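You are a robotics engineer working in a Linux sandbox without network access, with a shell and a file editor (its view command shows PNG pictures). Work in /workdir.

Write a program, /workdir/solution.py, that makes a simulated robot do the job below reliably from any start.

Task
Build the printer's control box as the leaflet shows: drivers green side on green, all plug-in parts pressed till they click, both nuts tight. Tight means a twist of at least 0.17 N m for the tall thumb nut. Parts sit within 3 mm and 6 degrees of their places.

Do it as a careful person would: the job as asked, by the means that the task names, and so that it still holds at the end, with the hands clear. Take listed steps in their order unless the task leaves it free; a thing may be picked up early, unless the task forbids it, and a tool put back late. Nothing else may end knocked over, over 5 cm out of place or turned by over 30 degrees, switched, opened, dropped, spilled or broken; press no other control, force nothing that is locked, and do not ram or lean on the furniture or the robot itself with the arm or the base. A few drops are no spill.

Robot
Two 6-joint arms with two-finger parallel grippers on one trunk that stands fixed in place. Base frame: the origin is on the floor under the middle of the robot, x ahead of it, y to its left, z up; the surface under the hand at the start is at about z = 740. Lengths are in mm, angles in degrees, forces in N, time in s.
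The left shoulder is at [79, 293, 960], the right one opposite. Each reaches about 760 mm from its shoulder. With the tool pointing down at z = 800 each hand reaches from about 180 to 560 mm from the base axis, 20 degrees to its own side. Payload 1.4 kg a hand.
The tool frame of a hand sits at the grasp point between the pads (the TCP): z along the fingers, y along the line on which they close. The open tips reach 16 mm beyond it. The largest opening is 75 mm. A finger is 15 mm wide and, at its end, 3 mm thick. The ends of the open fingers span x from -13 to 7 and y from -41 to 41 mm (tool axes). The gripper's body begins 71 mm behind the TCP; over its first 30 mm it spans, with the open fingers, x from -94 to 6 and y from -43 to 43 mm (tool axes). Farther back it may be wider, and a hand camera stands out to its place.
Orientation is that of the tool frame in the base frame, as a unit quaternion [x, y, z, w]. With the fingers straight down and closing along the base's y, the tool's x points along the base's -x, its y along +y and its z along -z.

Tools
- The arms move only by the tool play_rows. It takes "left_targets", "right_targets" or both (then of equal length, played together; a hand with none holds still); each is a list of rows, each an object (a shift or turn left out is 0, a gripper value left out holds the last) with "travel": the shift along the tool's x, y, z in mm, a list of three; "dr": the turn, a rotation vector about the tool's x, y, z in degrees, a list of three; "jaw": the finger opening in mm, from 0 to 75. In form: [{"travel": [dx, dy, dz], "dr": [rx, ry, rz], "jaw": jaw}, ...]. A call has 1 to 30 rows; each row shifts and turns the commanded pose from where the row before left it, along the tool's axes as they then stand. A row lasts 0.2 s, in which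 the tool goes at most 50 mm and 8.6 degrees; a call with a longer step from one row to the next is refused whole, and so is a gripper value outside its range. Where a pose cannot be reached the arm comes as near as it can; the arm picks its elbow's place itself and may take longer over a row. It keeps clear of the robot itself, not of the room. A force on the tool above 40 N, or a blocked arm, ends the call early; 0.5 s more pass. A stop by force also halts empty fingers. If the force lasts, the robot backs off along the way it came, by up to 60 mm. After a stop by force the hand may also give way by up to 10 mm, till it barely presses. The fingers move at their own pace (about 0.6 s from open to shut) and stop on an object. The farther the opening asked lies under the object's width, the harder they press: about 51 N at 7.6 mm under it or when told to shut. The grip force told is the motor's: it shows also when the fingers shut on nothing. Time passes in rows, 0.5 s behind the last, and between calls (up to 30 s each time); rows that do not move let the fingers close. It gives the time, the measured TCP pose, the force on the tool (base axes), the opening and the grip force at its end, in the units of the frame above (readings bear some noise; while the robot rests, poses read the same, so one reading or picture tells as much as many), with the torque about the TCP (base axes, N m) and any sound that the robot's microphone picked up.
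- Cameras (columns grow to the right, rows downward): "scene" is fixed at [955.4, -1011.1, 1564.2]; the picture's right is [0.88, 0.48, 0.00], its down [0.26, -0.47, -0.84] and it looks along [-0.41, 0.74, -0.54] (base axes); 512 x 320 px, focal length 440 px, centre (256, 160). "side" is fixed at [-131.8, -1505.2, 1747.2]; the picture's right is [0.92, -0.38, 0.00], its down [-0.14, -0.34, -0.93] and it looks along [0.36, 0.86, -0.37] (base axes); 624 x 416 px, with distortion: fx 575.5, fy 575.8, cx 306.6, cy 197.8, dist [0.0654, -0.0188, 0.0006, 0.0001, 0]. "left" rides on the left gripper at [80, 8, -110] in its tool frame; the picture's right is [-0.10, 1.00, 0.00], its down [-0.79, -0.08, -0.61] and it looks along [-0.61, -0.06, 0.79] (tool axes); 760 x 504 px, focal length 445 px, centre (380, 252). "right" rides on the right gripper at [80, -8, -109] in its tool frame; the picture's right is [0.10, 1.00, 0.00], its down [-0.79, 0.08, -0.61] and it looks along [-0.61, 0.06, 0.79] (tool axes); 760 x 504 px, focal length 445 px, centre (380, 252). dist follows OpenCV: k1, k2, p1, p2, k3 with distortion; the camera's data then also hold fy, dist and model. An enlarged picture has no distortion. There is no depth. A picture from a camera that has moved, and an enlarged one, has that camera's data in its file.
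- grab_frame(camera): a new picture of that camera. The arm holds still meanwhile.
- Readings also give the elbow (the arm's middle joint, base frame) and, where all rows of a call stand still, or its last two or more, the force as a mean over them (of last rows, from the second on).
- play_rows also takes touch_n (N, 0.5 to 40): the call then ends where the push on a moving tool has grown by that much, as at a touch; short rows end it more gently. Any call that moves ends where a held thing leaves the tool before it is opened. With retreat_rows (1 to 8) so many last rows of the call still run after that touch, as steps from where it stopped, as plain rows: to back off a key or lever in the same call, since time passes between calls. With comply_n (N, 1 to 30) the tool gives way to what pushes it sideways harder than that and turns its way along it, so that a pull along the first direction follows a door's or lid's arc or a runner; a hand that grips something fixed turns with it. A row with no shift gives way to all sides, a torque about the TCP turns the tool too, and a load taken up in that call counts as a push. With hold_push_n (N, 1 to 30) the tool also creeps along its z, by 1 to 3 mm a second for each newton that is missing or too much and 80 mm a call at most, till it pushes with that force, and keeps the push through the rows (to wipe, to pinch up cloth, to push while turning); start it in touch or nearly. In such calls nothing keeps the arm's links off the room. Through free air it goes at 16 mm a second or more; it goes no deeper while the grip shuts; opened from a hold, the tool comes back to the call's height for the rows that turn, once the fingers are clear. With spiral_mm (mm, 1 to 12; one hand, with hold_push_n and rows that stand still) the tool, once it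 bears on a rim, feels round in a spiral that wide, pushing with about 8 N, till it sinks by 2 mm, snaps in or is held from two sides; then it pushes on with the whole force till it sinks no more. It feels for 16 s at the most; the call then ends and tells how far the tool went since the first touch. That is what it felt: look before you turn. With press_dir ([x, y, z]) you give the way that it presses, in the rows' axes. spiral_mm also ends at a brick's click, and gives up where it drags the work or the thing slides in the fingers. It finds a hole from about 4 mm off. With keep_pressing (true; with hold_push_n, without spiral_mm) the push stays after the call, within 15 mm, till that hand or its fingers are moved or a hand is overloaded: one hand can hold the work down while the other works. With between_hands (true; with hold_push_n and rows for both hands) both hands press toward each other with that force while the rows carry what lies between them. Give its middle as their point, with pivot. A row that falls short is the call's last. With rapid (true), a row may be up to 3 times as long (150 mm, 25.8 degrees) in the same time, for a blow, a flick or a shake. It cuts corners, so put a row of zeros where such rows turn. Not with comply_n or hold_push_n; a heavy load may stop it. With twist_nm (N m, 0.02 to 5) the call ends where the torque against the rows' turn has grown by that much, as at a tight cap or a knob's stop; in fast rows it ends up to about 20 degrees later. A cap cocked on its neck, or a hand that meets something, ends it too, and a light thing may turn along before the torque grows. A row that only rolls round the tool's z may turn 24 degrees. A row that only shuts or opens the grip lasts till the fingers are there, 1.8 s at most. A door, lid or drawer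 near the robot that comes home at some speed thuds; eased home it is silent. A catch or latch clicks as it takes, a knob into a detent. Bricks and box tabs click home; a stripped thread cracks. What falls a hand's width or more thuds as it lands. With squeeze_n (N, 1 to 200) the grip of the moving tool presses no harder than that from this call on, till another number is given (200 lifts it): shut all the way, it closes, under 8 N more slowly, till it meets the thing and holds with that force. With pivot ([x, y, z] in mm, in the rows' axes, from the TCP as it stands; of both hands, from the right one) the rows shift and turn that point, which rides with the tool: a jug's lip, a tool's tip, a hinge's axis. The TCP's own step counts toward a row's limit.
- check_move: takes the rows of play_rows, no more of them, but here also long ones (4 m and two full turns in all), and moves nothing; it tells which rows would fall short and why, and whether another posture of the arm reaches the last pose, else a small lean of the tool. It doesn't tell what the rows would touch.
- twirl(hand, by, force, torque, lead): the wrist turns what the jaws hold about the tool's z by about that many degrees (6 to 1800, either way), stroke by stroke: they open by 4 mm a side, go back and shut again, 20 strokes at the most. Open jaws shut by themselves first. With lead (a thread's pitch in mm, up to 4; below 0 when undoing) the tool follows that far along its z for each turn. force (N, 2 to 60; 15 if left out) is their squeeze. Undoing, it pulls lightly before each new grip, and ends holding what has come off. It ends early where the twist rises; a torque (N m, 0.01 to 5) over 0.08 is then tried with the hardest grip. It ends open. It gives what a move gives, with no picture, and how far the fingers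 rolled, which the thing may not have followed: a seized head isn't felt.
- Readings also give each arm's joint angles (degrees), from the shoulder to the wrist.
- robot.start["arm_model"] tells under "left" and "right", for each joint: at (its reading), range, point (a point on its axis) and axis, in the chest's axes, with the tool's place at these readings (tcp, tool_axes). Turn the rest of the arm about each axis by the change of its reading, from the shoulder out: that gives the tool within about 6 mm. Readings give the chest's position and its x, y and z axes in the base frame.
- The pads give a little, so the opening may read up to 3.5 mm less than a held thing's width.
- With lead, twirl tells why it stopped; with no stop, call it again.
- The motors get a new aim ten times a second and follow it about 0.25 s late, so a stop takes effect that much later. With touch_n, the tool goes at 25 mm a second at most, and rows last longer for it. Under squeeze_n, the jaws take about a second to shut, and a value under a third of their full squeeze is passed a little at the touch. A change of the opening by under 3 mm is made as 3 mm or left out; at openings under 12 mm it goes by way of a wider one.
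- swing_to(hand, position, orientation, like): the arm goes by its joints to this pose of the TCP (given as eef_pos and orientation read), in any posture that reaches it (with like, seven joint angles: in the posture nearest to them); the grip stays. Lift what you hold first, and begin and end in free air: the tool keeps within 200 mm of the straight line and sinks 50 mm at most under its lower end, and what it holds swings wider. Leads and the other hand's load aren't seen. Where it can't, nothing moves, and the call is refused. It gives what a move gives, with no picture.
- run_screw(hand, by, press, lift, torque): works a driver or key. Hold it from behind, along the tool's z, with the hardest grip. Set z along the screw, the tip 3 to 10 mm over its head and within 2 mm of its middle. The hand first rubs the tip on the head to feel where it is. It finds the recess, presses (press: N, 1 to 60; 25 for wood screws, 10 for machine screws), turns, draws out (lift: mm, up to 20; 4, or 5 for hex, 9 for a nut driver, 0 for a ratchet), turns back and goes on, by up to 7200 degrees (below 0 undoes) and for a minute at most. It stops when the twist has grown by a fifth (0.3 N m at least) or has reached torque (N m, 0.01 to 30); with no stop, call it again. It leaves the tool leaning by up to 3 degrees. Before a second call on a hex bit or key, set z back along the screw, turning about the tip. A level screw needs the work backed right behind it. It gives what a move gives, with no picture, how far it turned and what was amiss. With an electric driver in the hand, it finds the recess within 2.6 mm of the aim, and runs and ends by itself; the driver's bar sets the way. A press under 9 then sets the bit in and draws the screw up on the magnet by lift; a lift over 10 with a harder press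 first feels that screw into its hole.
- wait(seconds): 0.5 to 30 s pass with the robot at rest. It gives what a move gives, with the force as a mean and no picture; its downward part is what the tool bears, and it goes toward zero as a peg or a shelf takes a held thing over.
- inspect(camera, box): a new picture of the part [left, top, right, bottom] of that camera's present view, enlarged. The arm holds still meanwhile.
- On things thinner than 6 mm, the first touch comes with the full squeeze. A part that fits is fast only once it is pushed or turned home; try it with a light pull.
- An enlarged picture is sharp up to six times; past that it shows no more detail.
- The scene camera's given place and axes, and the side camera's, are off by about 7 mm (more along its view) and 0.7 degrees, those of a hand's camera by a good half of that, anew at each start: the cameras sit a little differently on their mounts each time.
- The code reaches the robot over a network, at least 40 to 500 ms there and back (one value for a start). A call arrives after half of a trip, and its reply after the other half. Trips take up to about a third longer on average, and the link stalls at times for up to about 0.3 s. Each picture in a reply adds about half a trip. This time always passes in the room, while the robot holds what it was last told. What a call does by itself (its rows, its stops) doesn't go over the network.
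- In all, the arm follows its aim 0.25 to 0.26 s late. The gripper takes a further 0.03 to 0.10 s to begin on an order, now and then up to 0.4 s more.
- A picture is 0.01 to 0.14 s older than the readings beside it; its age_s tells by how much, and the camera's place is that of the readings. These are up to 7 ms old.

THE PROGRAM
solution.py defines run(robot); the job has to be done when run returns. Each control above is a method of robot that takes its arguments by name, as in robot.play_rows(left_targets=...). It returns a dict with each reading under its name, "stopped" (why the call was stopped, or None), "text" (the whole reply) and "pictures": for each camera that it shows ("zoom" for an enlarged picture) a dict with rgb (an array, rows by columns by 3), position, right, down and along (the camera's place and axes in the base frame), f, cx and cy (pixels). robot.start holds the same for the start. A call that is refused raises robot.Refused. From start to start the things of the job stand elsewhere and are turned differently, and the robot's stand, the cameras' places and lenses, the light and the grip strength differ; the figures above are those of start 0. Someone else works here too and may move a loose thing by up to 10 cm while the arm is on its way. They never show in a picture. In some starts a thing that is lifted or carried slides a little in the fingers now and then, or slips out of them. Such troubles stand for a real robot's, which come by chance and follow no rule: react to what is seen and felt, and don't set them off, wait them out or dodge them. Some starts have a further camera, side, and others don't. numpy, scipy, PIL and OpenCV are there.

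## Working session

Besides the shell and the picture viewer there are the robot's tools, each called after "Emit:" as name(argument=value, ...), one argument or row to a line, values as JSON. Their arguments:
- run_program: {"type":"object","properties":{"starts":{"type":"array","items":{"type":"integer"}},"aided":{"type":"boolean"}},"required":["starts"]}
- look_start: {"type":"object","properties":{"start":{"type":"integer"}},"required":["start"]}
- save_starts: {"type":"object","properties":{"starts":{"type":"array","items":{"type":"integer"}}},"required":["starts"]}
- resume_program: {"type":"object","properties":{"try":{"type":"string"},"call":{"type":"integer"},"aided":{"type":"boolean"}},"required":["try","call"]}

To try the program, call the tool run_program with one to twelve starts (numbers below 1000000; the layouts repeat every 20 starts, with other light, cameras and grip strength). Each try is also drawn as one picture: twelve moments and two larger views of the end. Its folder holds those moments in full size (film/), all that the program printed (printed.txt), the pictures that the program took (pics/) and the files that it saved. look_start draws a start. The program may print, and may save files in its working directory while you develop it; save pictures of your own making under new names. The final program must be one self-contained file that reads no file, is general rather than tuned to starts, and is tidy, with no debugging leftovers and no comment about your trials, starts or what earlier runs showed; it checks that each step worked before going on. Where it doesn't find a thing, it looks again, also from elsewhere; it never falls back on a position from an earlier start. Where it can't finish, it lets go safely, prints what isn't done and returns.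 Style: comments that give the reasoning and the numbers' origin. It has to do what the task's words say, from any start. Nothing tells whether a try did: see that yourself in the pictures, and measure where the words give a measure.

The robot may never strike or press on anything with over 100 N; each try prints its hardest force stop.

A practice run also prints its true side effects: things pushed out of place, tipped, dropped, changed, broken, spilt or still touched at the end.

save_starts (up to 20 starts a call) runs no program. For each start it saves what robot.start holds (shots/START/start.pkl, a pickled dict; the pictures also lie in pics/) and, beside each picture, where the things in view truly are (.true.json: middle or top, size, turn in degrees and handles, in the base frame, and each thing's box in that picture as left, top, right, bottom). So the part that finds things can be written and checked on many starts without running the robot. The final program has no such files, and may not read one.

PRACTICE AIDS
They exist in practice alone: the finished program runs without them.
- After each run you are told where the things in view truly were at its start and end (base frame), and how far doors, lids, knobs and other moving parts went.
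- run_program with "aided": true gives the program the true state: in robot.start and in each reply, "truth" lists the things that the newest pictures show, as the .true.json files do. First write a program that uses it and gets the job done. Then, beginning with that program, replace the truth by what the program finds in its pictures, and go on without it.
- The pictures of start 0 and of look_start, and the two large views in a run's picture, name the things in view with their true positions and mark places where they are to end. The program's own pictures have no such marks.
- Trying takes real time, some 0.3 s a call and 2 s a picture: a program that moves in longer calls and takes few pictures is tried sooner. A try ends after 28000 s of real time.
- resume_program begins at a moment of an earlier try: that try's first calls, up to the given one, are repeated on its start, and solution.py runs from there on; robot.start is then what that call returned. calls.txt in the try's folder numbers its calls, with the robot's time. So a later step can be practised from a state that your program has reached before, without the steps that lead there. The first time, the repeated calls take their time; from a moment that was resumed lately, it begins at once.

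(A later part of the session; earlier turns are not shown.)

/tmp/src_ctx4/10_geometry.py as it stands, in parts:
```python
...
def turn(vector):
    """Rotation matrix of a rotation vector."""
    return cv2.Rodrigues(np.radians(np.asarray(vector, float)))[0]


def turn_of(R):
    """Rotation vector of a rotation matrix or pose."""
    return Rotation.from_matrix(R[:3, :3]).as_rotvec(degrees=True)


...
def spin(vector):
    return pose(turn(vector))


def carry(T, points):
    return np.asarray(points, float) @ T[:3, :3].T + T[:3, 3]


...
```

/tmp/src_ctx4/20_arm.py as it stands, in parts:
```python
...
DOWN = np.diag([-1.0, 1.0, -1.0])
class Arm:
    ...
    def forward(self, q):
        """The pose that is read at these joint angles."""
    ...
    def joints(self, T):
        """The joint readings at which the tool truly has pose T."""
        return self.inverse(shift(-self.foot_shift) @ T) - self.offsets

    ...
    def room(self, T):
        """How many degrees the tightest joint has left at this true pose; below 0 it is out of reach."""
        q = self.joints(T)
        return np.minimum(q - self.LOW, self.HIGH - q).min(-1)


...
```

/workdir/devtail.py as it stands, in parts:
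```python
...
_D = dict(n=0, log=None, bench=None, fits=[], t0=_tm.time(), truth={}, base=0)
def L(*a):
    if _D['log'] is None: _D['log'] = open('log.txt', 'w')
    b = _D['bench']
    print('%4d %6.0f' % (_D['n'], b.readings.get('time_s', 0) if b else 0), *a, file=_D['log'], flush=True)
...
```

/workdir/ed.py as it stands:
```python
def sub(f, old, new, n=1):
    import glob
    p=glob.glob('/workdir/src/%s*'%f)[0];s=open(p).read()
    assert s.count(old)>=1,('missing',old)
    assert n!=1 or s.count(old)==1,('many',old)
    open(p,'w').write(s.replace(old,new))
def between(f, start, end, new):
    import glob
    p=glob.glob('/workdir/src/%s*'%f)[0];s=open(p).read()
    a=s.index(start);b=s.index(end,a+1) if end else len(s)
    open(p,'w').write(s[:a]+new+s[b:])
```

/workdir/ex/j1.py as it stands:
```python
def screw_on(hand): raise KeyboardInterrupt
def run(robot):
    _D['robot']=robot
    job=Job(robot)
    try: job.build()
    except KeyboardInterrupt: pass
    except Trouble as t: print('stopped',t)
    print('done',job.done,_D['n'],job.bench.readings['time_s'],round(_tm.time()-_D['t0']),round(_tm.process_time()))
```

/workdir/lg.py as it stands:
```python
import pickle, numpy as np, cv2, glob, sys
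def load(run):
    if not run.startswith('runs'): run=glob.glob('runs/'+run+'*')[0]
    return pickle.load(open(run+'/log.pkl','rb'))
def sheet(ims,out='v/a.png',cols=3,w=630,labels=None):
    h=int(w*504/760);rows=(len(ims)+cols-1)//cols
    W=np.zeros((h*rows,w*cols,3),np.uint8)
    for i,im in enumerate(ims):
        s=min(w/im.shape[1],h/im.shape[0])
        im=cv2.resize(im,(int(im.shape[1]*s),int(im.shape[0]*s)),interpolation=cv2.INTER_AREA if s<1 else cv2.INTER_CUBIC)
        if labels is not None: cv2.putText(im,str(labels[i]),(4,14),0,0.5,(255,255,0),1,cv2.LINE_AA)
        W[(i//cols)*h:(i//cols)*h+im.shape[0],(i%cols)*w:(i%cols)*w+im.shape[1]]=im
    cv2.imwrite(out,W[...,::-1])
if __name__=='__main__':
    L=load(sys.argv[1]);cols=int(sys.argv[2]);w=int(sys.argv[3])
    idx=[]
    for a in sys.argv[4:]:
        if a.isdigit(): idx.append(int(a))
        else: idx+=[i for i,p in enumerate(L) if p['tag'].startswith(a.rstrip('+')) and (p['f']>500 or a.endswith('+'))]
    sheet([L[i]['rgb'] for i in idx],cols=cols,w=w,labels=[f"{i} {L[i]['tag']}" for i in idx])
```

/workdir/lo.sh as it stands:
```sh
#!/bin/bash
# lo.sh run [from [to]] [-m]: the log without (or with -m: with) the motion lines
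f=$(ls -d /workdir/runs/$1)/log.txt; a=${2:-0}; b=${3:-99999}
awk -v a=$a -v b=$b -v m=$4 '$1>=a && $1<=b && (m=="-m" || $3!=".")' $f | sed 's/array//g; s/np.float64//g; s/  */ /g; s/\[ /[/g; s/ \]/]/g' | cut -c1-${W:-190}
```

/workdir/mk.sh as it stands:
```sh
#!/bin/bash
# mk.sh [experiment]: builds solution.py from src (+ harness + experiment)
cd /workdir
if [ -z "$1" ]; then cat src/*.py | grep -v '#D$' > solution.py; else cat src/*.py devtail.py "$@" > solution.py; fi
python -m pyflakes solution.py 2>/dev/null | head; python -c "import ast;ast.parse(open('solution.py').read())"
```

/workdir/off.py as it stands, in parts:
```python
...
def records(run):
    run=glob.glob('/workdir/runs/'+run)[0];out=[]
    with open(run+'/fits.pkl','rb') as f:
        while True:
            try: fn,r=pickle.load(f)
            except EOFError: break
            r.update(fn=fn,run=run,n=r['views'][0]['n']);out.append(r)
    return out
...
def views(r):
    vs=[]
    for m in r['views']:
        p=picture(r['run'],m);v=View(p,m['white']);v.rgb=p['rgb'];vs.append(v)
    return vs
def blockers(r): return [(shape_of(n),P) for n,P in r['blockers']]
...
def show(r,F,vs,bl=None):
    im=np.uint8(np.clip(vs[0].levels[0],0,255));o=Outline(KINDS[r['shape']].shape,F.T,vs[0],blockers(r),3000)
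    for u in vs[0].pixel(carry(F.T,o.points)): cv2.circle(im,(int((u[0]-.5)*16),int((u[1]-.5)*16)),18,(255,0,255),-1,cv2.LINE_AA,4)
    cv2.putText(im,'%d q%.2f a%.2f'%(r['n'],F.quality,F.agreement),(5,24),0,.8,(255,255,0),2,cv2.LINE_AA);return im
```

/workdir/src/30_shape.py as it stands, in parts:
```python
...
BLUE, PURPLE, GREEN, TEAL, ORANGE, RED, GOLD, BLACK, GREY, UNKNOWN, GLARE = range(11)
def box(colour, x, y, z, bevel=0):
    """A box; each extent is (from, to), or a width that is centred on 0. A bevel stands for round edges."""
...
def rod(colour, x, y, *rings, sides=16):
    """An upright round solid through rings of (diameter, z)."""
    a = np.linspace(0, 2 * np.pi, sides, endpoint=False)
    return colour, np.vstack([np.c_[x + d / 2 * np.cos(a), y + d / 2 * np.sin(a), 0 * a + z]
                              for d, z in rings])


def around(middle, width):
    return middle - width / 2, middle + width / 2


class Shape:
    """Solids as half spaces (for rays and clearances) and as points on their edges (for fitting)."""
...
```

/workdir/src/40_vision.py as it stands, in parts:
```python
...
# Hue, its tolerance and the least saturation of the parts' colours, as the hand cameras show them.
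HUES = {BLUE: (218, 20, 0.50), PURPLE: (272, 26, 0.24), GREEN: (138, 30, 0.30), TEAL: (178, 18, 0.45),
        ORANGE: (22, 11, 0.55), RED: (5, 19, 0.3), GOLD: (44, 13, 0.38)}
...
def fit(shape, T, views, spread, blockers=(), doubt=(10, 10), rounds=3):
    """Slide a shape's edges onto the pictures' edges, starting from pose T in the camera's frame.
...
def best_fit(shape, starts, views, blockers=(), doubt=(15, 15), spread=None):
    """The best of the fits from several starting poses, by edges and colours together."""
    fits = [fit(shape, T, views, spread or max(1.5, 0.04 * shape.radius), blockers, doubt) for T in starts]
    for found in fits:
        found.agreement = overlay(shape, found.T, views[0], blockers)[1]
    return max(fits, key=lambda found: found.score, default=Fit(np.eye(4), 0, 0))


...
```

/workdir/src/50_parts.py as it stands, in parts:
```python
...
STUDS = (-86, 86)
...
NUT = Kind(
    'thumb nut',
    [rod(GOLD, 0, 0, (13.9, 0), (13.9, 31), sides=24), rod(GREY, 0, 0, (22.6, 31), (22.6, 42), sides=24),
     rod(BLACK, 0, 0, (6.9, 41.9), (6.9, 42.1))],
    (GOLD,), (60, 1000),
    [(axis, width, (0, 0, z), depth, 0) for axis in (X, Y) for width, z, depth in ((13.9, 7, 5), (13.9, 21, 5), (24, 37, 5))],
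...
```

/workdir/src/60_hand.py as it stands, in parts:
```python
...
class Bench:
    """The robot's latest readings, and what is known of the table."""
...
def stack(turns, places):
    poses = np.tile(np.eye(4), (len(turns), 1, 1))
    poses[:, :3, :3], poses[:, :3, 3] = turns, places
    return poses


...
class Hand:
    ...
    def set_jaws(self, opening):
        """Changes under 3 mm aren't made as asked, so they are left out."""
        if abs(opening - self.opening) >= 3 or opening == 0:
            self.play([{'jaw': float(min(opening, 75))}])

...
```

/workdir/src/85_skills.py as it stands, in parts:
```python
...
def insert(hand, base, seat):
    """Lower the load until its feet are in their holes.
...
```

View /workdir/v/a.png

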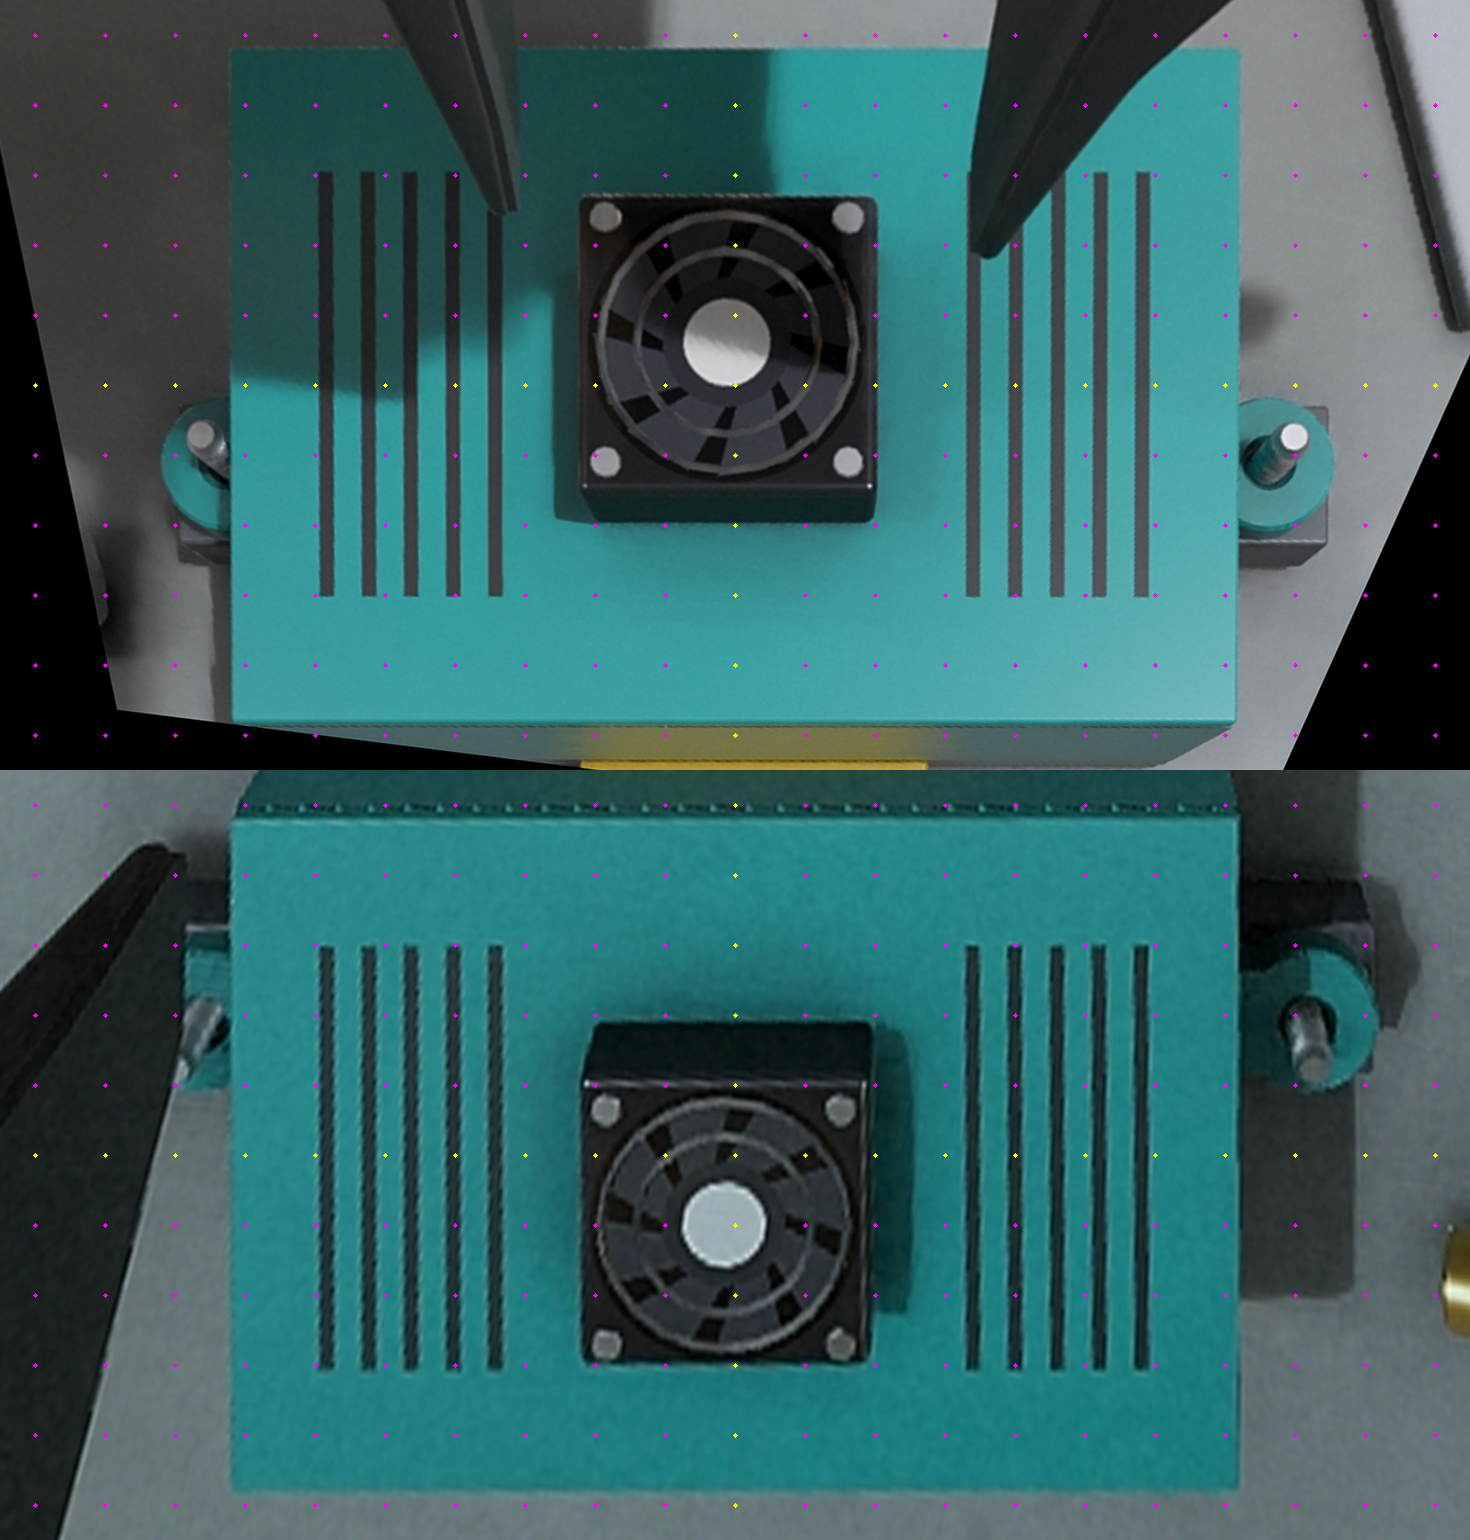

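```bash
cd /workdir && export OMP_NUM_THREADS=1 && python - <<'EOF'
from ed import *
sub('40_',"TEAL: (178, 18, 0.45)","TEAL: (178, 18, 0.3)")
EOF
./mk.sh ex/j1.py; cat dev.py | head -30
cat > pf.py <<'EOF'
"""parameter fit of a shape on recorded pictures"""
from off import *
def optimise(make, p, steps, recs, step=1, upright=False, rounds=3):
    data=[[views(r)[:1],blockers(r),r['T0']] for r in recs]
    def value(p,keep=False):
        sh=Shape(make(p),step,upright);qs=[]
        for d in data:
            F=fit(sh,d[2],d[0],0.6 if sh.radius<50 else 1.2,d[1],(5,5),rounds=3);qs.append(F.quality)
            if keep: d[2]=F.T
        return np.mean(qs)
    value(p,True);best=value(p,True);print('start',best,flush=True)
    for k in range(rounds):
        for n,s in steps.items():
            s=s/1.5**k
            a,c=(value({**p,n:p[n]+e*s}) for e in (-1,1))
            den=2*best-a-c
            d=np.clip((c-a)/(2*den),-1.5,1.5) if den>1e-5 else (1 if c>a else -1)
            p[n]=round(float(p[n]+d*s),2);best=value(p,True)
        print(round(best,4),p,flush=True)
    return p,data
EOF
cat > /tmp/h.py <<'EOF'
import sys; sys.path.insert(0,'/workdir')
from pf import *
recs=[r for run in ('017_start0','017_start5','017_start12') for r in records(run) if r['shape']=='hood' and r['q']>.25]
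recs=recs[::4];print(len(recs))
for r in recs: r['T0']=r['out']
def make(p):
    return ([box(TEAL,p['L'],p['W'],(0,p['H']),p['b']),box(BLACK,p['F'],p['F'],(p['H']-2,p['FH']),p['fb']),rod(GREY,0,0,(p['hub'],p['FH']-.1),(p['hub'],p['FH']+.1),sides=24)]
      +[box(BLACK,around(s*x,2),60,(33.9,34.1)) for s in (-1,1) for x in range(34,59,6)]
      +[rod(TEAL,x,0,(p['E'],0),(p['E'],6),sides=24) for x in STUDS])
p=dict(L=144,W=96,H=33.95,b=.5,F=40,FH=45,fb=.8,hub=11.7,E=22)
optimise(make,p,dict(L=.3,W=.3,b=.2,F=.3,FH=.4,fb=.3,hub=.3,E=.3),recs,2,True)
EOF
cat > /tmp/n.py <<'EOF'
import sys; sys.path.insert(0,'/workdir')
from pf import *
recs=[r for run in ('017_start0','017_start5','017_start12') for r in records(run) if r['shape']=='thumb nut' and r['q']>.28 and r['a']>.75 and r['fn']=='track']
recs=recs[::4];print(len(recs))
def make(p):
    lobe=np.array([turn(a*Z)@X*r for k in (0,180) for a,r in ((k-18,p['V']),(k-p['w'],p['R']),(k+p['w'],p['R']),(k+18,p['V']))])
    solid=np.vstack([lobe*s+z*Z for s,z in ((1-p['c0']/12,p['Z']),(1,p['Z']+p['c0']),(1,42-p['c']),(1-p['c']/12,42))])
    return [rod(GOLD,0,0,(14-2*p['t'],p['B']),(14,p['B']+p['t']),(14,p['Z']+1),sides=24),rod(BLACK,0,0,(p['h'],41.9),(p['h'],42.1),sides=24)]+[(GREY,solid@turn(36*k*Z)) for k in range(5)]
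p=dict(R=11.9,V=11,Z=31,c=.8,c0=.5,t=.4,B=0,h=6.8,w=3)
sh=Shape(make(p))
for r in recs:
    F=best_fit(sh,[r['out']@spin(a*Z) for a in (0,9,18,27)],views(r)[:1],blockers(r),spread=1.2);r['T0']=F.T
    print(r['n'],'%.2f > %.2f'%(r['q'],F.quality),carry(F.T,sh.middle)-carry(r['out'],sh.middle))
optimise(make,p,dict(R=.15,V=.15,Z=.3,c=.25,c0=.25,t=.2,B=.3,h=.15,w=1.5),recs)
EOF
(python /tmp/h.py > /tmp/h.out 2>&1 &) ; timeout 570 python /tmp/n.py; cat /tmp/h.out
```

```text
import pickle, glob, time, sys, os
for _f in sorted(glob.glob('/workdir/src/[1-9]*.py')): exec(compile(open(_f).read(),_f,'exec'))
from lg import load, sheet
np.set_printoptions(precision=2,suppress=True,linewidth=170)
def camT(p): 
    u,s,vt=np.linalg.svd(np.c_[p['right'],p['down'],p['along']]);return pose(u@vt,p['position'])
def draw(p,items,im=None,col=(255,0,255),k=1):
    im=p['rgb'].copy() if im is None else im
    if k!=1 and im.shape[0]==p['rgb'].shape[0]: im=cv2.resize(im,None,fx=k,fy=k,interpolation=cv2.INTER_CUBIC)
    v=View(p,(1,1,1))
    for shape,T in items:
        o=Outline(shape,T,v,(),most=5000)
        for u in v.pixel(carry(T,o.points)): cv2.circle(im,(int((u[0]*k-.5)*16),int((u[1]*k-.5)*16)),14,col,-1,cv2.LINE_AA,4)
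    return im
def pnp(p,obj,pix):
    K=np.array([[p['f'],0,p['cx']],[0,p['f'],p['cy']],[0,0,1]])
    ok,r,t=cv2.solvePnP(np.float64(obj),np.float64(pix),K,None,flags=cv2.SOLVEPNP_SQPNP)
    r,t=cv2.solvePnPRefineLM(np.float64(obj),np.float64(pix),K,None,r,t)
    return pose(cv2.Rodrigues(r)[0],t.ravel())
def rectify(p,T,z,xr,yr,s):
    xs=np.arange(xr[0],xr[1],1/s)+.5/s;ys=np.arange(yr[1],yr[0],-1/s)-.5/s
    G=np.stack([*np.meshgrid(xs,ys),np.full((len(ys),len(xs)),z)],-1)
    v=View(p,(1,1,1));uv=v.pixel(carry(T,G))
    return cv2.remap(p['rgb'],np.float32(uv-.5),None,cv2.INTER_CUBIC)
def grid(im,xr,yr,s,step=10):
    im=im.copy()
    for x in range(int(np.ceil(xr[0]/step)*step),int(xr[1])+1,step):
        u=int((x-xr[0])*s);cv2.line(im,(u,0),(u,8),(255,255,0));cv2.putText(im,str(x),(u+2,18),0,.35,(255,255,0))
        for y in range(int(np.ceil(yr[0]/step)*step),int(yr[1])+1,step): cv2.circle(im,(u,int((yr[1]-y)*s)),1,(255,255,0),-1)
    for y in range(int(np.ceil(yr[0]/step)*step),int(yr[1])+1,step): cv2.putText(im,str(y),(2,int((yr[1]-y)*s)+4),0,.35,(255,255,0))
39
158 0.50 > 0.46 [ 0.    0.35 -1.46]
175 0.43 > 0.44 [ 0.11 -0.28  0.07]
195 0.37 > 0.40 [-0.05  0.16 -2.09]
221 0.52 > 0.47 [-0.07  0.24 -0.79]
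239 0.52 > 0.51 [-0.21  0.2  -2.45]
259 0.31 > 0.32 [-0.51  0.98 -1.69]
269 0.31 > 0.43 [ 0.    0.13 -1.8 ]
288 0.33 > 0.28 [ 0.16  0.58 -1.12]
304 0.36 > 0.47 [-0.02  0.12 -1.74]
321 0.36 > 0.44 [-0.02  0.2  -2.4 ]
338 0.34 > 0.42 [-0.02  0.37 -3.41]
356 0.36 > 0.45 [-0.03  0.24 -2.72]
393 0.38 > 0.45 [-0.04  0.42 -3.02]
253 0.30 > 0.36 [ 0.08  0.29 -2.98]
273 0.47 > 0.52 [-0.06 -0.18  1.35]
292 0.48 > 0.40 [-0.05  0.12 -1.49]
317 0.30 > 0.38 [-0.03  0.3  -3.07]
363 0.43 > 0.40 [-0.04  0.07 -1.77]
376 0.42 > 0.47 [-0.04  0.02 -0.86]
406 0.44 > 0.42 [-0.13  0.1  -2.7 ]
423 0.34 > 0.29 [ 0.46 -1.03  3.13]
449 0.37 > 0.27 [-0.17 -0.85  0.84]
477 0.33 > 0.41 [-0.25  0.39 -1.  ]
500 0.43 > 0.44 [-0.01  0.33 -1.43]
516 0.41 > 0.29 [ 0.24 -0.46  1.67]
543 0.35 > 0.36 [0.48 1.22 0.12]
563 0.34 > 0.39 [ 0.15 -2.24  6.08]
589 0.39 > 0.36 [0.05 0.92 1.32]
607 0.30 > 0.27 [ 0.21 -0.84  1.71]
627 0.35 > 0.50 [-0.04 -0.29  1.49]
645 0.37 > 0.42 [-0.04 -0.05 -0.41]
156 0.37 > 0.38 [ 0.02  0.14 -4.31]
186 0.37 > 0.41 [-0.04 -4.17  0.89]
212 0.31 > 0.34 [-0.32  1.32 -1.58]
223 0.35 > 0.31 [-0.03  0.91  3.94]
250 0.45 > 0.40 [ 0.   -1.06  2.61]
277 0.41 > 0.45 [-1.59 -0.25  0.34]
304 0.38 > 0.38 [-1.66 -0.97 -0.16]
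324 0.33 > 0.33 [0.47 1.29 4.05]
start 0.4010617261725265
0.4191 {'R': 11.92, 'V': 11.15, 'Z': 31.06, 'c': 1.05, 'c0': 0.52, 't': 0.6, 'B': 0.01, 'h': 6.95, 'w': 4.5}
0.4273 {'R': 12.02, 'V': 11.05, 'Z': 31.16, 'c': 1.02, 'c0': 0.51, 't': 0.61, 'B': -0.19, 'h': 6.95, 'w': 4.37}
0.4244 {'R': 12.01, 'V': 11.08, 'Z': 31.18, 'c': 1.0, 'c0': 0.5, 't': 0.52, 'B': -0.39, 'h': 7.02, 'w': 4.31}
25
start 0.6580278845138762
0.6633 {'L': 143.84, 'W': 96.3, 'H': 33.95, 'b': 0.62, 'F': 40.06, 'FH': 45.6, 'fb': 1.25, 'hub': 11.64, 'E': 22.06}
0.6648 {'L': 143.94, 'W': 96.16, 'H': 33.95, 'b': 0.63, 'F': 40.07, 'FH': 45.97, 'fb': 1.41, 'hub': 11.74, 'E': 22.07}
```

```bash
cd /workdir && export OMP_NUM_THREADS=1 && cat /tmp/h.out; cat > /tmp/n2.py <<'EOF'
import sys; sys.path.insert(0,'/workdir')
from pf import *
recs=[r for run in ('017_start5','017_start12') for r in records(run) if r['shape']=='thumb nut' and r['fn']=='track']
print(len(recs))
def make(p):
    lobe=np.array([turn(a*Z)@X*r for k in (0,180) for a,r in ((k-18,p['V']),(k-p['w'],p['R']),(k+p['w'],p['R']),(k+18,p['V']))])
    solid=np.vstack([lobe*s+z*Z for s,z in ((1-p['c0']/12,p['Z']),(1,p['Z']+p['c0']),(1,42-p['c']),(1-p['c']/12,42))])
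    return [rod(GOLD,0,0,(14-2*p['t'],p['B']),(14,p['B']+p['t']),(14,p['Z']+1),sides=24),rod(BLACK,0,0,(p['h'],41.9),(p['h'],42.1),sides=24)]+[(GREY,solid@turn(36*k*Z)) for k in range(5)]
p=dict(R=12,V=11.08,Z=31,c=1,c0=.5,t=.5,B=0,h=7,w=4.3)
sh=Shape(make(p));ims=[]
NUT.shape=sh
for r in recs[2::5][:20]:
    vs=views(r)
    F=best_fit(sh,[r['out']@spin(a*Z) for a in (0,9,18,27)],vs[:1],blockers(r),spread=1.2)
    ims.append(show(r,F,vs))
    cv2.putText(ims[-1],'old %.2f'%r['q'],(5,54),0,.8,(255,255,0),2)
sheet(ims,'v/a.png',4,420,['']*len(ims))
EOF
python /tmp/n2.py
```

```text
25
start 0.6580278845138762
0.6633 {'L': 143.84, 'W': 96.3, 'H': 33.95, 'b': 0.62, 'F': 40.06, 'FH': 45.6, 'fb': 1.25, 'hub': 11.64, 'E': 22.06}
0.6648 {'L': 143.94, 'W': 96.16, 'H': 33.95, 'b': 0.63, 'F': 40.07, 'FH': 45.97, 'fb': 1.41, 'hub': 11.74, 'E': 22.07}
0.6649 {'L': 143.95, 'W': 96.19, 'H': 33.95, 'b': 0.61, 'F': 39.91, 'FH': 45.99, 'fb': 1.37, 'hub': 11.54, 'E': 22.05}
163
```

View /workdir/v/a.png

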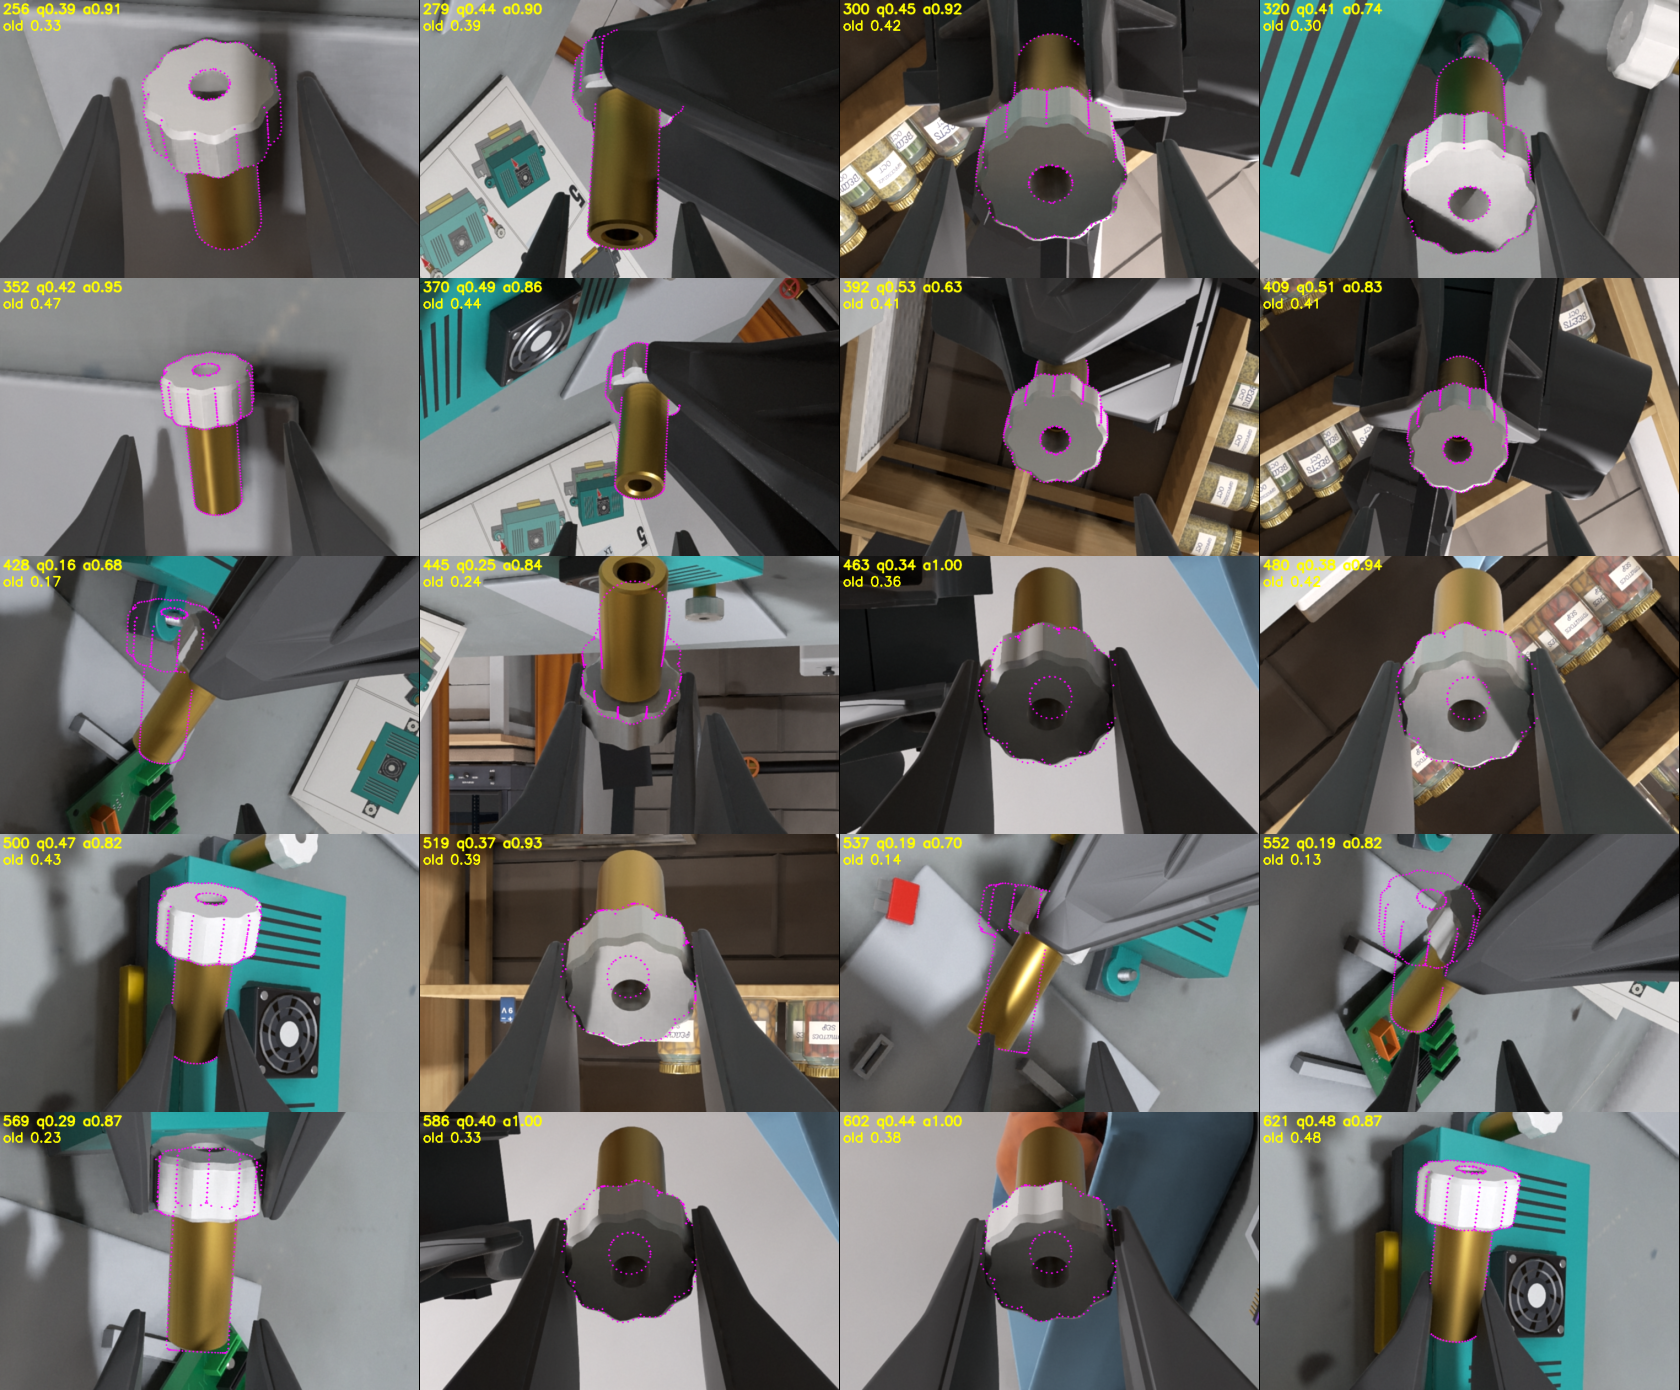

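```bash
cd /workdir && export OMP_NUM_THREADS=1 && ./lo.sh 017_start5 312 330 | cut -c1-200; ./lo.sh 017_start0 380 402 -m | cut -c1-220; cp -r src /tmp/src_ctx5
```

```text
 312 579 measure l thumb nut OK q0.33 a0.57 n176 moved(tool) [0.2 -0.9 -0.6] [1.7 1.6 -0.4] vs truth [3.2 -5.9 1.4] yaw 20/17 tilt 82/84 
 312 579 holding w24 pad[0.4 0.8 35.9] a-2 finish 0.5 onward 20.0
 312 579 == checkpoint 312 holding thumb nut
 314 586 measure l thumb nut OK q0.31 a0.70 n176 moved(tool) [-0.4 0.5 -0.2] [-1.6 -1.4 0.] vs truth [2.3 1.2 -5.] yaw 107/69 tilt 2/2 
 315 586 measure l hood OK q0.58 a0.82 n369 moved(tool) [-0.7 3.2 0.9] [-0.8 0.5 -0.] vs truth [-0.6 1.1 -2.6] yaw -102/-102 tilt 1/0 
 317 589 measure l thumb nut OK q0.30 a0.75 n177 moved(tool) [-0.1 0.1 0.] [-0.4 -0.2 0.] vs truth [1.4 1.1 -5.] yaw 108/70 tilt 1/1 
 318 589 measure l hood OK q0.49 a0.81 n365 moved(tool) [0.1 -0.3 -0.1] [-0. 0.1 -0.1] vs truth [-0.6 0.7 -2.5] yaw -102/-102 tilt 1/0 
 320 593 measure l thumb nut OK q0.30 a0.73 n177 moved(tool) [-0.1 -0. 0.1] [-0.1 0. -0.] vs truth [1.8 1.1 -5.8] yaw 108/70 tilt 1/0 
 321 593 measure l hood OK q0.48 a0.80 n365 moved(tool) [0.3 -0.2 -0.1] [0.1 0.1 0.] vs truth [-0.9 0.4 -2.5] yaw -102/-102 tilt 1/0 
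 321 593 aim 7 1.3 off [-0.6 -1.1 16.2] [-0.1 -0.2 0.3]
 322 596 aim 5.7 0.6 off [0.2 0.5 13.7] [0.3 -0.1 -0.1]
 323 596 measure l thumb nut OK q0.29 a0.73 n178 moved(tool) [-0.3 0. 0.5] [0.1 0.1 -0.] vs truth [1.3 0.5 -5.8] yaw 108/70 tilt 1/0 
 324 596 measure l hood OK q0.45 a0.79 n371 moved(tool) [0.1 0.3 0.1] [-0. -0.1 0.] vs truth [-1.1 0.7 -2.6] yaw -102/-102 tilt 1/0 
 324 596 aim 5.7 0.3 off [-0.1 0.3 13.2] [0.5 -0. -0.]
 326 601 measure l thumb nut OK q0.25 a0.65 n175 moved(tool) [-0. -0.2 0.1] [0.2 -0. 0.2] vs truth [0.7 -1.3 -6.7] yaw 108/69 tilt 1/0 
 327 601 measure l hood OK q0.43 a0.79 n353 moved(tool) [1.9 -1.3 0.5] [-0.1 0.2 -0.5] vs truth [-1.5 -1.1 -3.] yaw -102/-101 tilt 1/0 
 327 601 peck 0 thumb nut 2.6 2.6 off [-0.4 -2.6 2.6] [0.5 0.5 -0.8] votes 0.00
 327 601 == checkpoint 327 inserted thumb nut
 328 601 begin q [7.5 41.6 87.8 50.6 88.9 24.] tcp in hood [-87.7 2.1 57.1] tilt 1.1 Tq [-2. 5. 3.] [([435.0, 231.0, 787.0], 69.0, 0), ([429.0, 285.0, 752.0], -7.0, 90)] [([417.0, 146.0, 776
 330 605 first q [11.5 42.2 86.8 50.9 88.6 -13.4] tcp in hood [-88.1 2.3 56.9] tilt 1.1 Tq [-3. 10. 4.] [([434.0, 232.0, 786.0], 27.0, 1), ([429.0, 285.0, 752.0], -7.0, 90)] [([417.0, 147.0,
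 380 648 . r 5 d [23.2 -1.3 65.4] at [304.9 -416.6 828.9] F [-0.1 1.1 1.4] w 32.5 right hand out of reach, approached as far as the arm can: row 1 (row 1: the arm would meet the robot's body
 381 648 . r 5 d [23.3 -1.4 69.4] at [304.9 -416.6 828.9] F [-0.4 0.2 0.8] w 32.5 right hand out of reach, approached as far as the arm can: row 1 (row 1: the arm would meet the robot's body
 382 649 . r 5 d [23.3 -1.4 69.4] at [304.9 -416.6 828.9] F [-1.3 0.9 0.1] w 32.5 right hand out of reach, approached as far as the arm can: row 1 (row 1: the arm would meet the robot's body
 383 650 . r 1 d [0 0 0] [0.0] at [305. -417.2 828.8] F [-0.4 0.7 -0.2] w 0.0 
 384 651 . r 1 d [0 0 0] [32.0] at [303.9 -417.5 828.6] F [0.6 -0.4 0.9] w 32.0 
 385 653 . r 5 d [-1. 0.8 -45.1] at [279.2 -418.1 865.8] F [1.2 0.6 -1.2] w 32.0 
 385 653 TROUBLE the right hand missed the thumb nut
 386 657 . r 16 d [-37.4 -104.5 -86.6] at [337.3 -500.7 984.1] F [0.4 0.4 1.] w 32.0 
 387 658 . r 1 d [0 0 0] [75.0] at [336.8 -501.1 983.7] F [1.3 0. 0.3] w 74.8 
 389 658 identify r thumb nut OK [347.6 -417.5 753.9] q0.52 a0.97 n213 low -0 vs truth [-3. 2.5 -0.2] yaw -90/114 tilt 81/81
 389 658 pick thumb nut 34.6 right [366.2 -45.2 748.] w24 pad[-0.6 2. 37.1] a+76
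 390 665 . r 19 d [-367. -36.8 235.2] at [352.5 -84.2 797.3] F [-0.7 0.1 -0.6] w 74.8 
 391 666 . r 1 d [0 0 0] [32.0] at [352.5 -84.5 796.8] F [0.1 0. -0.8] w 32.0 
 392 667 . r 2 d [-0.3 -1.8 0.5] at [352.6 -82.9 797.5] F [0.2 -0.2 -0.2] w 32.0 
 393 667 measure r thumb nut OK q0.38 a0.82 n211 moved(tool) [-3.5 -0.9 -0.9] [0.9 -0.6 -0.3] vs truth [-0.4 5.2 -0.7] yaw 35/-170 tilt 83/81 
 394 670 . r 3 d [-1.8 -0.1 20.6] at [358.9 -71.9 780.1] F [-0.3 0. 0.4] w 32.0 
 395 671 . r 2 d [-1.1 -0.8 -0.9] at [357.4 -70.7 780.9] F [0.3 -0.7 -0.2] w 32.0 
 396 671 measure r thumb nut OK q0.33 a0.80 n217 moved(tool) [-1.4 -0.5 -0.2] [0.3 -0. -0.] vs truth [-1.3 6.3 -0.2] yaw 35/-170 tilt 83/81 
 397 672 . r 2 d [-0.2 -0.4 14.5] at [363.6 -63. 769.8] F [-0.2 -0.8 1.5] w 32.0 
 398 673 . r 2 d [-1.1 0.6 -0.3] at [362.3 -61.5 769.9] F [0.6 -0.3 -0.9] w 32.0 
 399 673 measure r thumb nut OK q0.33 a0.79 n215 moved(tool) [0.1 -0. 0.1] [0.1 -0.1 0.1] vs truth [-1.2 6.3 -0.2] yaw 35/-170 tilt 83/81 
 400 675 . r 2 d [1.2 1. 4.5] at [364.5 -60.9 766.6] F [-3.2 -2. 6.6] w 32.0 
 401 676 . r 2 d [-0.3 0.5 4.9] at [365.1 -61.5 766.2] F [-7.2 -2.6 9.9] w 32.0 stopped in row 2 (right hand): the force on the tool passed its limit at 42 N (the readings are from after the
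 402 677 . r 5 d [-1.1 -0.8 -45.1] at [349.2 -81.7 800.1] F [0.1 0.7 -0.8] w 32.0 stops so far: 1, the hardest at 42 N
 402 677 TROUBLE the right hand was stopped: stopped in row 2 (right hand): the force on the tool passed its limit at 42 N (the readings are from after the stop); the commanded pose is now t
```

```bash
cd /workdir && grep -h "out of reach" runs/*/log.txt | sed 's/.*out of reach/out of reach/' | cut -c1-330 | sed 's/[0-9]\+/N/g' | sort | uniq -c | sort -rn | head; grep -c "out of reach" runs/*/log.txt | grep -v ":0"; ./lo.sh 017_start0 366 380 -m | cut -c1-250; grep -h "robot's body" runs/*/log.txt | cut -c1-110 | head -20
```

```text
     15 out of reach, approached as far as the arm can: row N (row N: the arm would meet the robot's body; short by N.N mm and N.N degrees)
runs/009_start12/log.txt:1
runs/015_start0/log.txt:1
runs/016_start0/log.txt:1
runs/017_start0/log.txt:12
 366 632 identify r thumb nut OK [358.5 -43.3 753.9] q0.44 a0.82 n228 low -2 vs truth [2.2 2.8 -2.] yaw 21/-170 tilt 82/81
 366 632 pick thumb nut 23.8 right [346.5 -416.4 743.4] w24 pad[-0. -0.7 36.3] a+45
 367 638 . r 15 d [133.1 -259.3 131.1] at [304.7 -418.2 829.9] F [0. -0.1 1.4] w 75.0 right hand out of reach, approached as far as the arm can: row 13 (row 13: the arm would meet the robot'
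 368 639 . r 1 d [0 0 0] [32.0] at [304.9 -416.6 828.9] F [-0.7 0.1 0.1] w 32.5 
 369 640 . r 3 d [25. -2.8 28.5] at [304.9 -416.6 828.9] F [-0.4 0.6 1.] w 32.5 right hand out of reach, approached as far as the arm can: row 1 (row 1: the arm would meet the robot's body; 
 370 640 . r 3 d [25. -2.8 28.5] at [304.9 -416.6 828.9] F [-1.1 -0.1 0.1] w 32.5 right hand out of reach, approached as far as the arm can: row 1 (row 1: the arm would meet the robot's body
 371 640 measure r thumb nut OK q0.33 a0.87 n200 moved(tool) [-2.8 2.3 -4.2] [-0.1 -0.2 0.6] vs truth [2.5 1.7 -1.4] yaw -97/114 tilt 82/81 
 372 642 . r 4 d [22.9 -0.9 45.4] at [304.9 -416.6 828.9] F [-0.4 0.2 -0.1] w 32.5 right hand out of reach, approached as far as the arm can: row 1 (row 1: the arm would meet the robot's bod
 373 643 . r 4 d [22.9 -0.9 45.4] at [304.9 -416.6 828.9] F [-0.5 0.9 0.3] w 32.5 right hand out of reach, approached as far as the arm can: row 1 (row 1: the arm would meet the robot's body
 374 643 measure r thumb nut OK q0.29 a0.87 n198 moved(tool) [0. 0. -0.1] [-0.1 -0. 0.1] vs truth [2.4 1.7 -1.4] yaw -97/114 tilt 82/81 
 375 644 . r 5 d [23.2 -1.2 60.3] at [304.9 -416.6 828.9] F [-1.3 0.3 0.4] w 32.5 right hand out of reach, approached as far as the arm can: row 1 (row 1: the arm would meet the robot's body
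 376 645 . r 5 d [23.2 -1.2 60.3] at [304.9 -416.6 828.9] F [0.1 0.1 0.8] w 32.5 right hand out of reach, approached as far as the arm can: row 1 (row 1: the arm would meet the robot's body;
 377 645 measure r thumb nut OK q0.29 a0.87 n198 moved(tool) [-0. 0. 0.] [-0.1 0. 0.] vs truth [2.4 1.7 -1.4] yaw -97/114 tilt 81/81 
 378 646 . r 5 d [23.2 -1.3 65.4] at [304.9 -416.6 828.9] F [-0.3 -0.1 0.1] w 32.5 right hand out of reach, approached as far as the arm can: row 1 (row 1: the arm would meet the robot's bod
 379 647 . r 5 d [23.2 -1.3 65.4] at [304.9 -416.6 828.9] F [-0.3 -0.1 0.] w 32.5 right hand out of reach, approached as far as the arm can: row 1 (row 1: the arm would meet the robot's body
 380 648 . r 5 d [23.2 -1.3 65.4] at [304.9 -416.6 828.9] F [-0.1 1.1 1.4] w 32.5 right hand out of reach, approached as far as the arm can: row 1 (row 1: the arm would meet the robot's body
  44    112    .  r 14 d [138.8 -64.2 -63.8]   at [ 177.5 -219.6  903.8] F [ 0.2 -0.1  0.5] w 75.0  right hand
 883   1376    .  r 17 d [-291.3 -166.  -237.2]   at [140.6  89.4 961.3] F [ 0.4 -1.1 -0.3] w 74.5  right hand
 991   1560    .  r 5 d [  1.3   0.7 -45.1]   at [323.2 240.  786.1] F [1.1 1.6 0.6] w 27.0  right hand out of
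 367    638    .  r 15 d [ 133.1 -259.3  131.1]   at [ 304.7 -418.2  829.9] F [ 0.  -0.1  1.4] w 75.0  right h
 369    640    .  r 3 d [25.  -2.8 28.5]   at [ 304.9 -416.6  828.9] F [-0.4  0.6  1. ] w 32.5  right hand out
 370    640    .  r 3 d [25.  -2.8 28.5]   at [ 304.9 -416.6  828.9] F [-1.1 -0.1  0.1] w 32.5  right hand out
 372    642    .  r 4 d [22.9 -0.9 45.4]   at [ 304.9 -416.6  828.9] F [-0.4  0.2 -0.1] w 32.5  right hand out
 373    643    .  r 4 d [22.9 -0.9 45.4]   at [ 304.9 -416.6  828.9] F [-0.5  0.9  0.3] w 32.5  right hand out
 375    644    .  r 5 d [23.2 -1.2 60.3]   at [ 304.9 -416.6  828.9] F [-1.3  0.3  0.4] w 32.5  right hand out
 376    645    .  r 5 d [23.2 -1.2 60.3]   at [ 304.9 -416.6  828.9] F [0.1 0.1 0.8] w 32.5  right hand out of
 378    646    .  r 5 d [23.2 -1.3 65.4]   at [ 304.9 -416.6  828.9] F [-0.3 -0.1  0.1] w 32.5  right hand out
 379    647    .  r 5 d [23.2 -1.3 65.4]   at [ 304.9 -416.6  828.9] F [-0.3 -0.1  0. ] w 32.5  right hand out
 380    648    .  r 5 d [23.2 -1.3 65.4]   at [ 304.9 -416.6  828.9] F [-0.1  1.1  1.4] w 32.5  right hand out
 381    648    .  r 5 d [23.3 -1.4 69.4]   at [ 304.9 -416.6  828.9] F [-0.4  0.2  0.8] w 32.5  right hand out
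 382    649    .  r 5 d [23.3 -1.4 69.4]   at [ 304.9 -416.6  828.9] F [-1.3  0.9  0.1] w 32.5  right hand out
```

View /workdir/start0/pics/000_side.png

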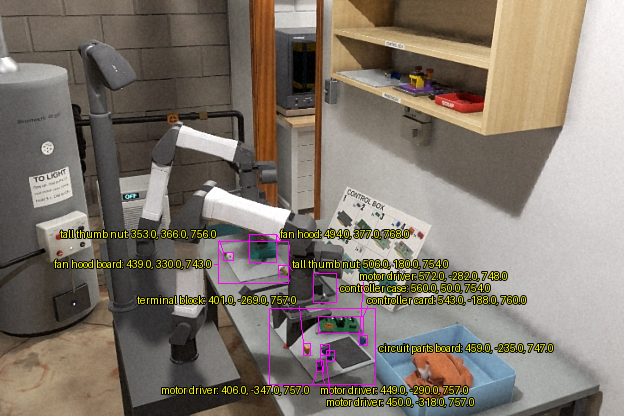

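```bash
cd /workdir && cat > ex/b1.py <<'EOF'
def run(robot):
    _D['robot']=robot
    bench=Bench(robot);hand=bench.hands[1];rng=np.random.default_rng(1);out=[]
    hand.set_jaws(30)
    here=hand.reading;q0=hand.q
    while len(out)<110:
        R=turn(rng.uniform(0,360)*Z)@turn(rng.uniform(0,70)*X)@turn(rng.uniform(0,360)*Z)@DOWN
        y,z=rng.uniform(-480,60),rng.choice([755,755,755,800,860,900,950,1000])
        xs=np.arange(420,60,-10.);P=stack(np.tile(R,(len(xs),1,1)),np.c_[xs,0*xs+y,0*xs+z])
        ok=hand.arm.room(P)>0
        if not ok[3]: continue
        n=3+np.argmin(np.r_[ok[3:],False])-1
        if xs[n]>260: continue
        A,B=P[3],P[n];qa=hand.arm.joints(A)
        path=[here]+[hand.arm.forward(q0+s*(qa-q0)) for s in np.linspace(.125,1,8)]+[B]
        steps=[inv(a)@b for a,b in zip(path,path[1:])]
        try: r=robot.check_move(right_targets=[{'travel':s[:3,3].tolist(),'dr':turn_of(s).tolist()} for s in steps])
        except robot.Refused as e: L('refused',e);continue
        out.append((A,B,r['text']));L(xs[n],y,z,r['text'][:300].replace('\n',' | '))
    _pk.dump(out,open('probe.pkl','wb'))
EOF
./mk.sh ex/b1.py
```

```text
(no output)
```

Emit:
run_program(
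  starts=[0],
)

```text
start 0: the program ran to its end; ended at 12 s after 111 calls; force stops 0; side effects: none; picture: runs/018_start0/film.png
truly, at the start (base frame, mm): controller case middle [560.0, 50.0, 754.0], turned -90.0 degrees; controller card middle [543.0, -188.0, 760.0], turned -13.0 degrees; fan hood middle [494.0, 377.0, 768.0], turned -105.0 degrees; motor driver middle [449.0, -290.0, 757.0], turned -75.0 degrees; motor driver middle [406.0, -347.0, 757.0], turned -7.0 degrees; motor driver middle [450.0, -318.0, 757.0], turned 61.0 degrees; motor driver middle [572.0, -282.0, 748.0], turned -150.0 degrees; flat fuse middle [362.0, -220.0, 749.0], turned -52.0 degrees; terminal block middle [401.0, -269.0, 757.0], turned -86.0 degrees; tall thumb nut middle [506.0, 180.0, 754.0], turned -73.0 degrees; tall thumb nut middle [353.0, 366.0, 756.0], turned 106.0 degrees; fan hood board middle [439.0, 330.0, 743.0], turned -90.0 degrees; circuit parts board middle [459.0, -235.0, 747.0], turned -86.0 degrees
truly, at the end (base frame, mm): controller case middle [560.0, 50.0, 754.0], turned -90.0 degrees; controller card middle [543.0, -188.0, 760.0], turned -13.0 degrees; fan hood middle [494.0, 377.0, 768.0], turned -105.0 degrees; motor driver middle [449.0, -290.0, 757.0], turned -75.0 degrees; motor driver middle [406.0, -347.0, 757.0], turned -7.0 degrees; motor driver middle [450.0, -318.0, 757.0], turned 61.0 degrees; motor driver middle [572.0, -282.0, 748.0], turned -150.0 degrees; flat fuse middle [362.0, -220.0, 749.0], turned -52.0 degrees; terminal block middle [401.0, -269.0, 757.0], turned -86.0 degrees; tall thumb nut middle [506.0, 180.0, 754.0], turned -73.0 degrees; tall thumb nut middle [353.0, 366.0, 756.0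], turned 106.0 degrees; fan hood board middle [439.0, 330.0, 743.0], turned -90.0 degrees; circuit parts board middle [459.0, -235.0, 747.0], turned -86.0 degrees
```

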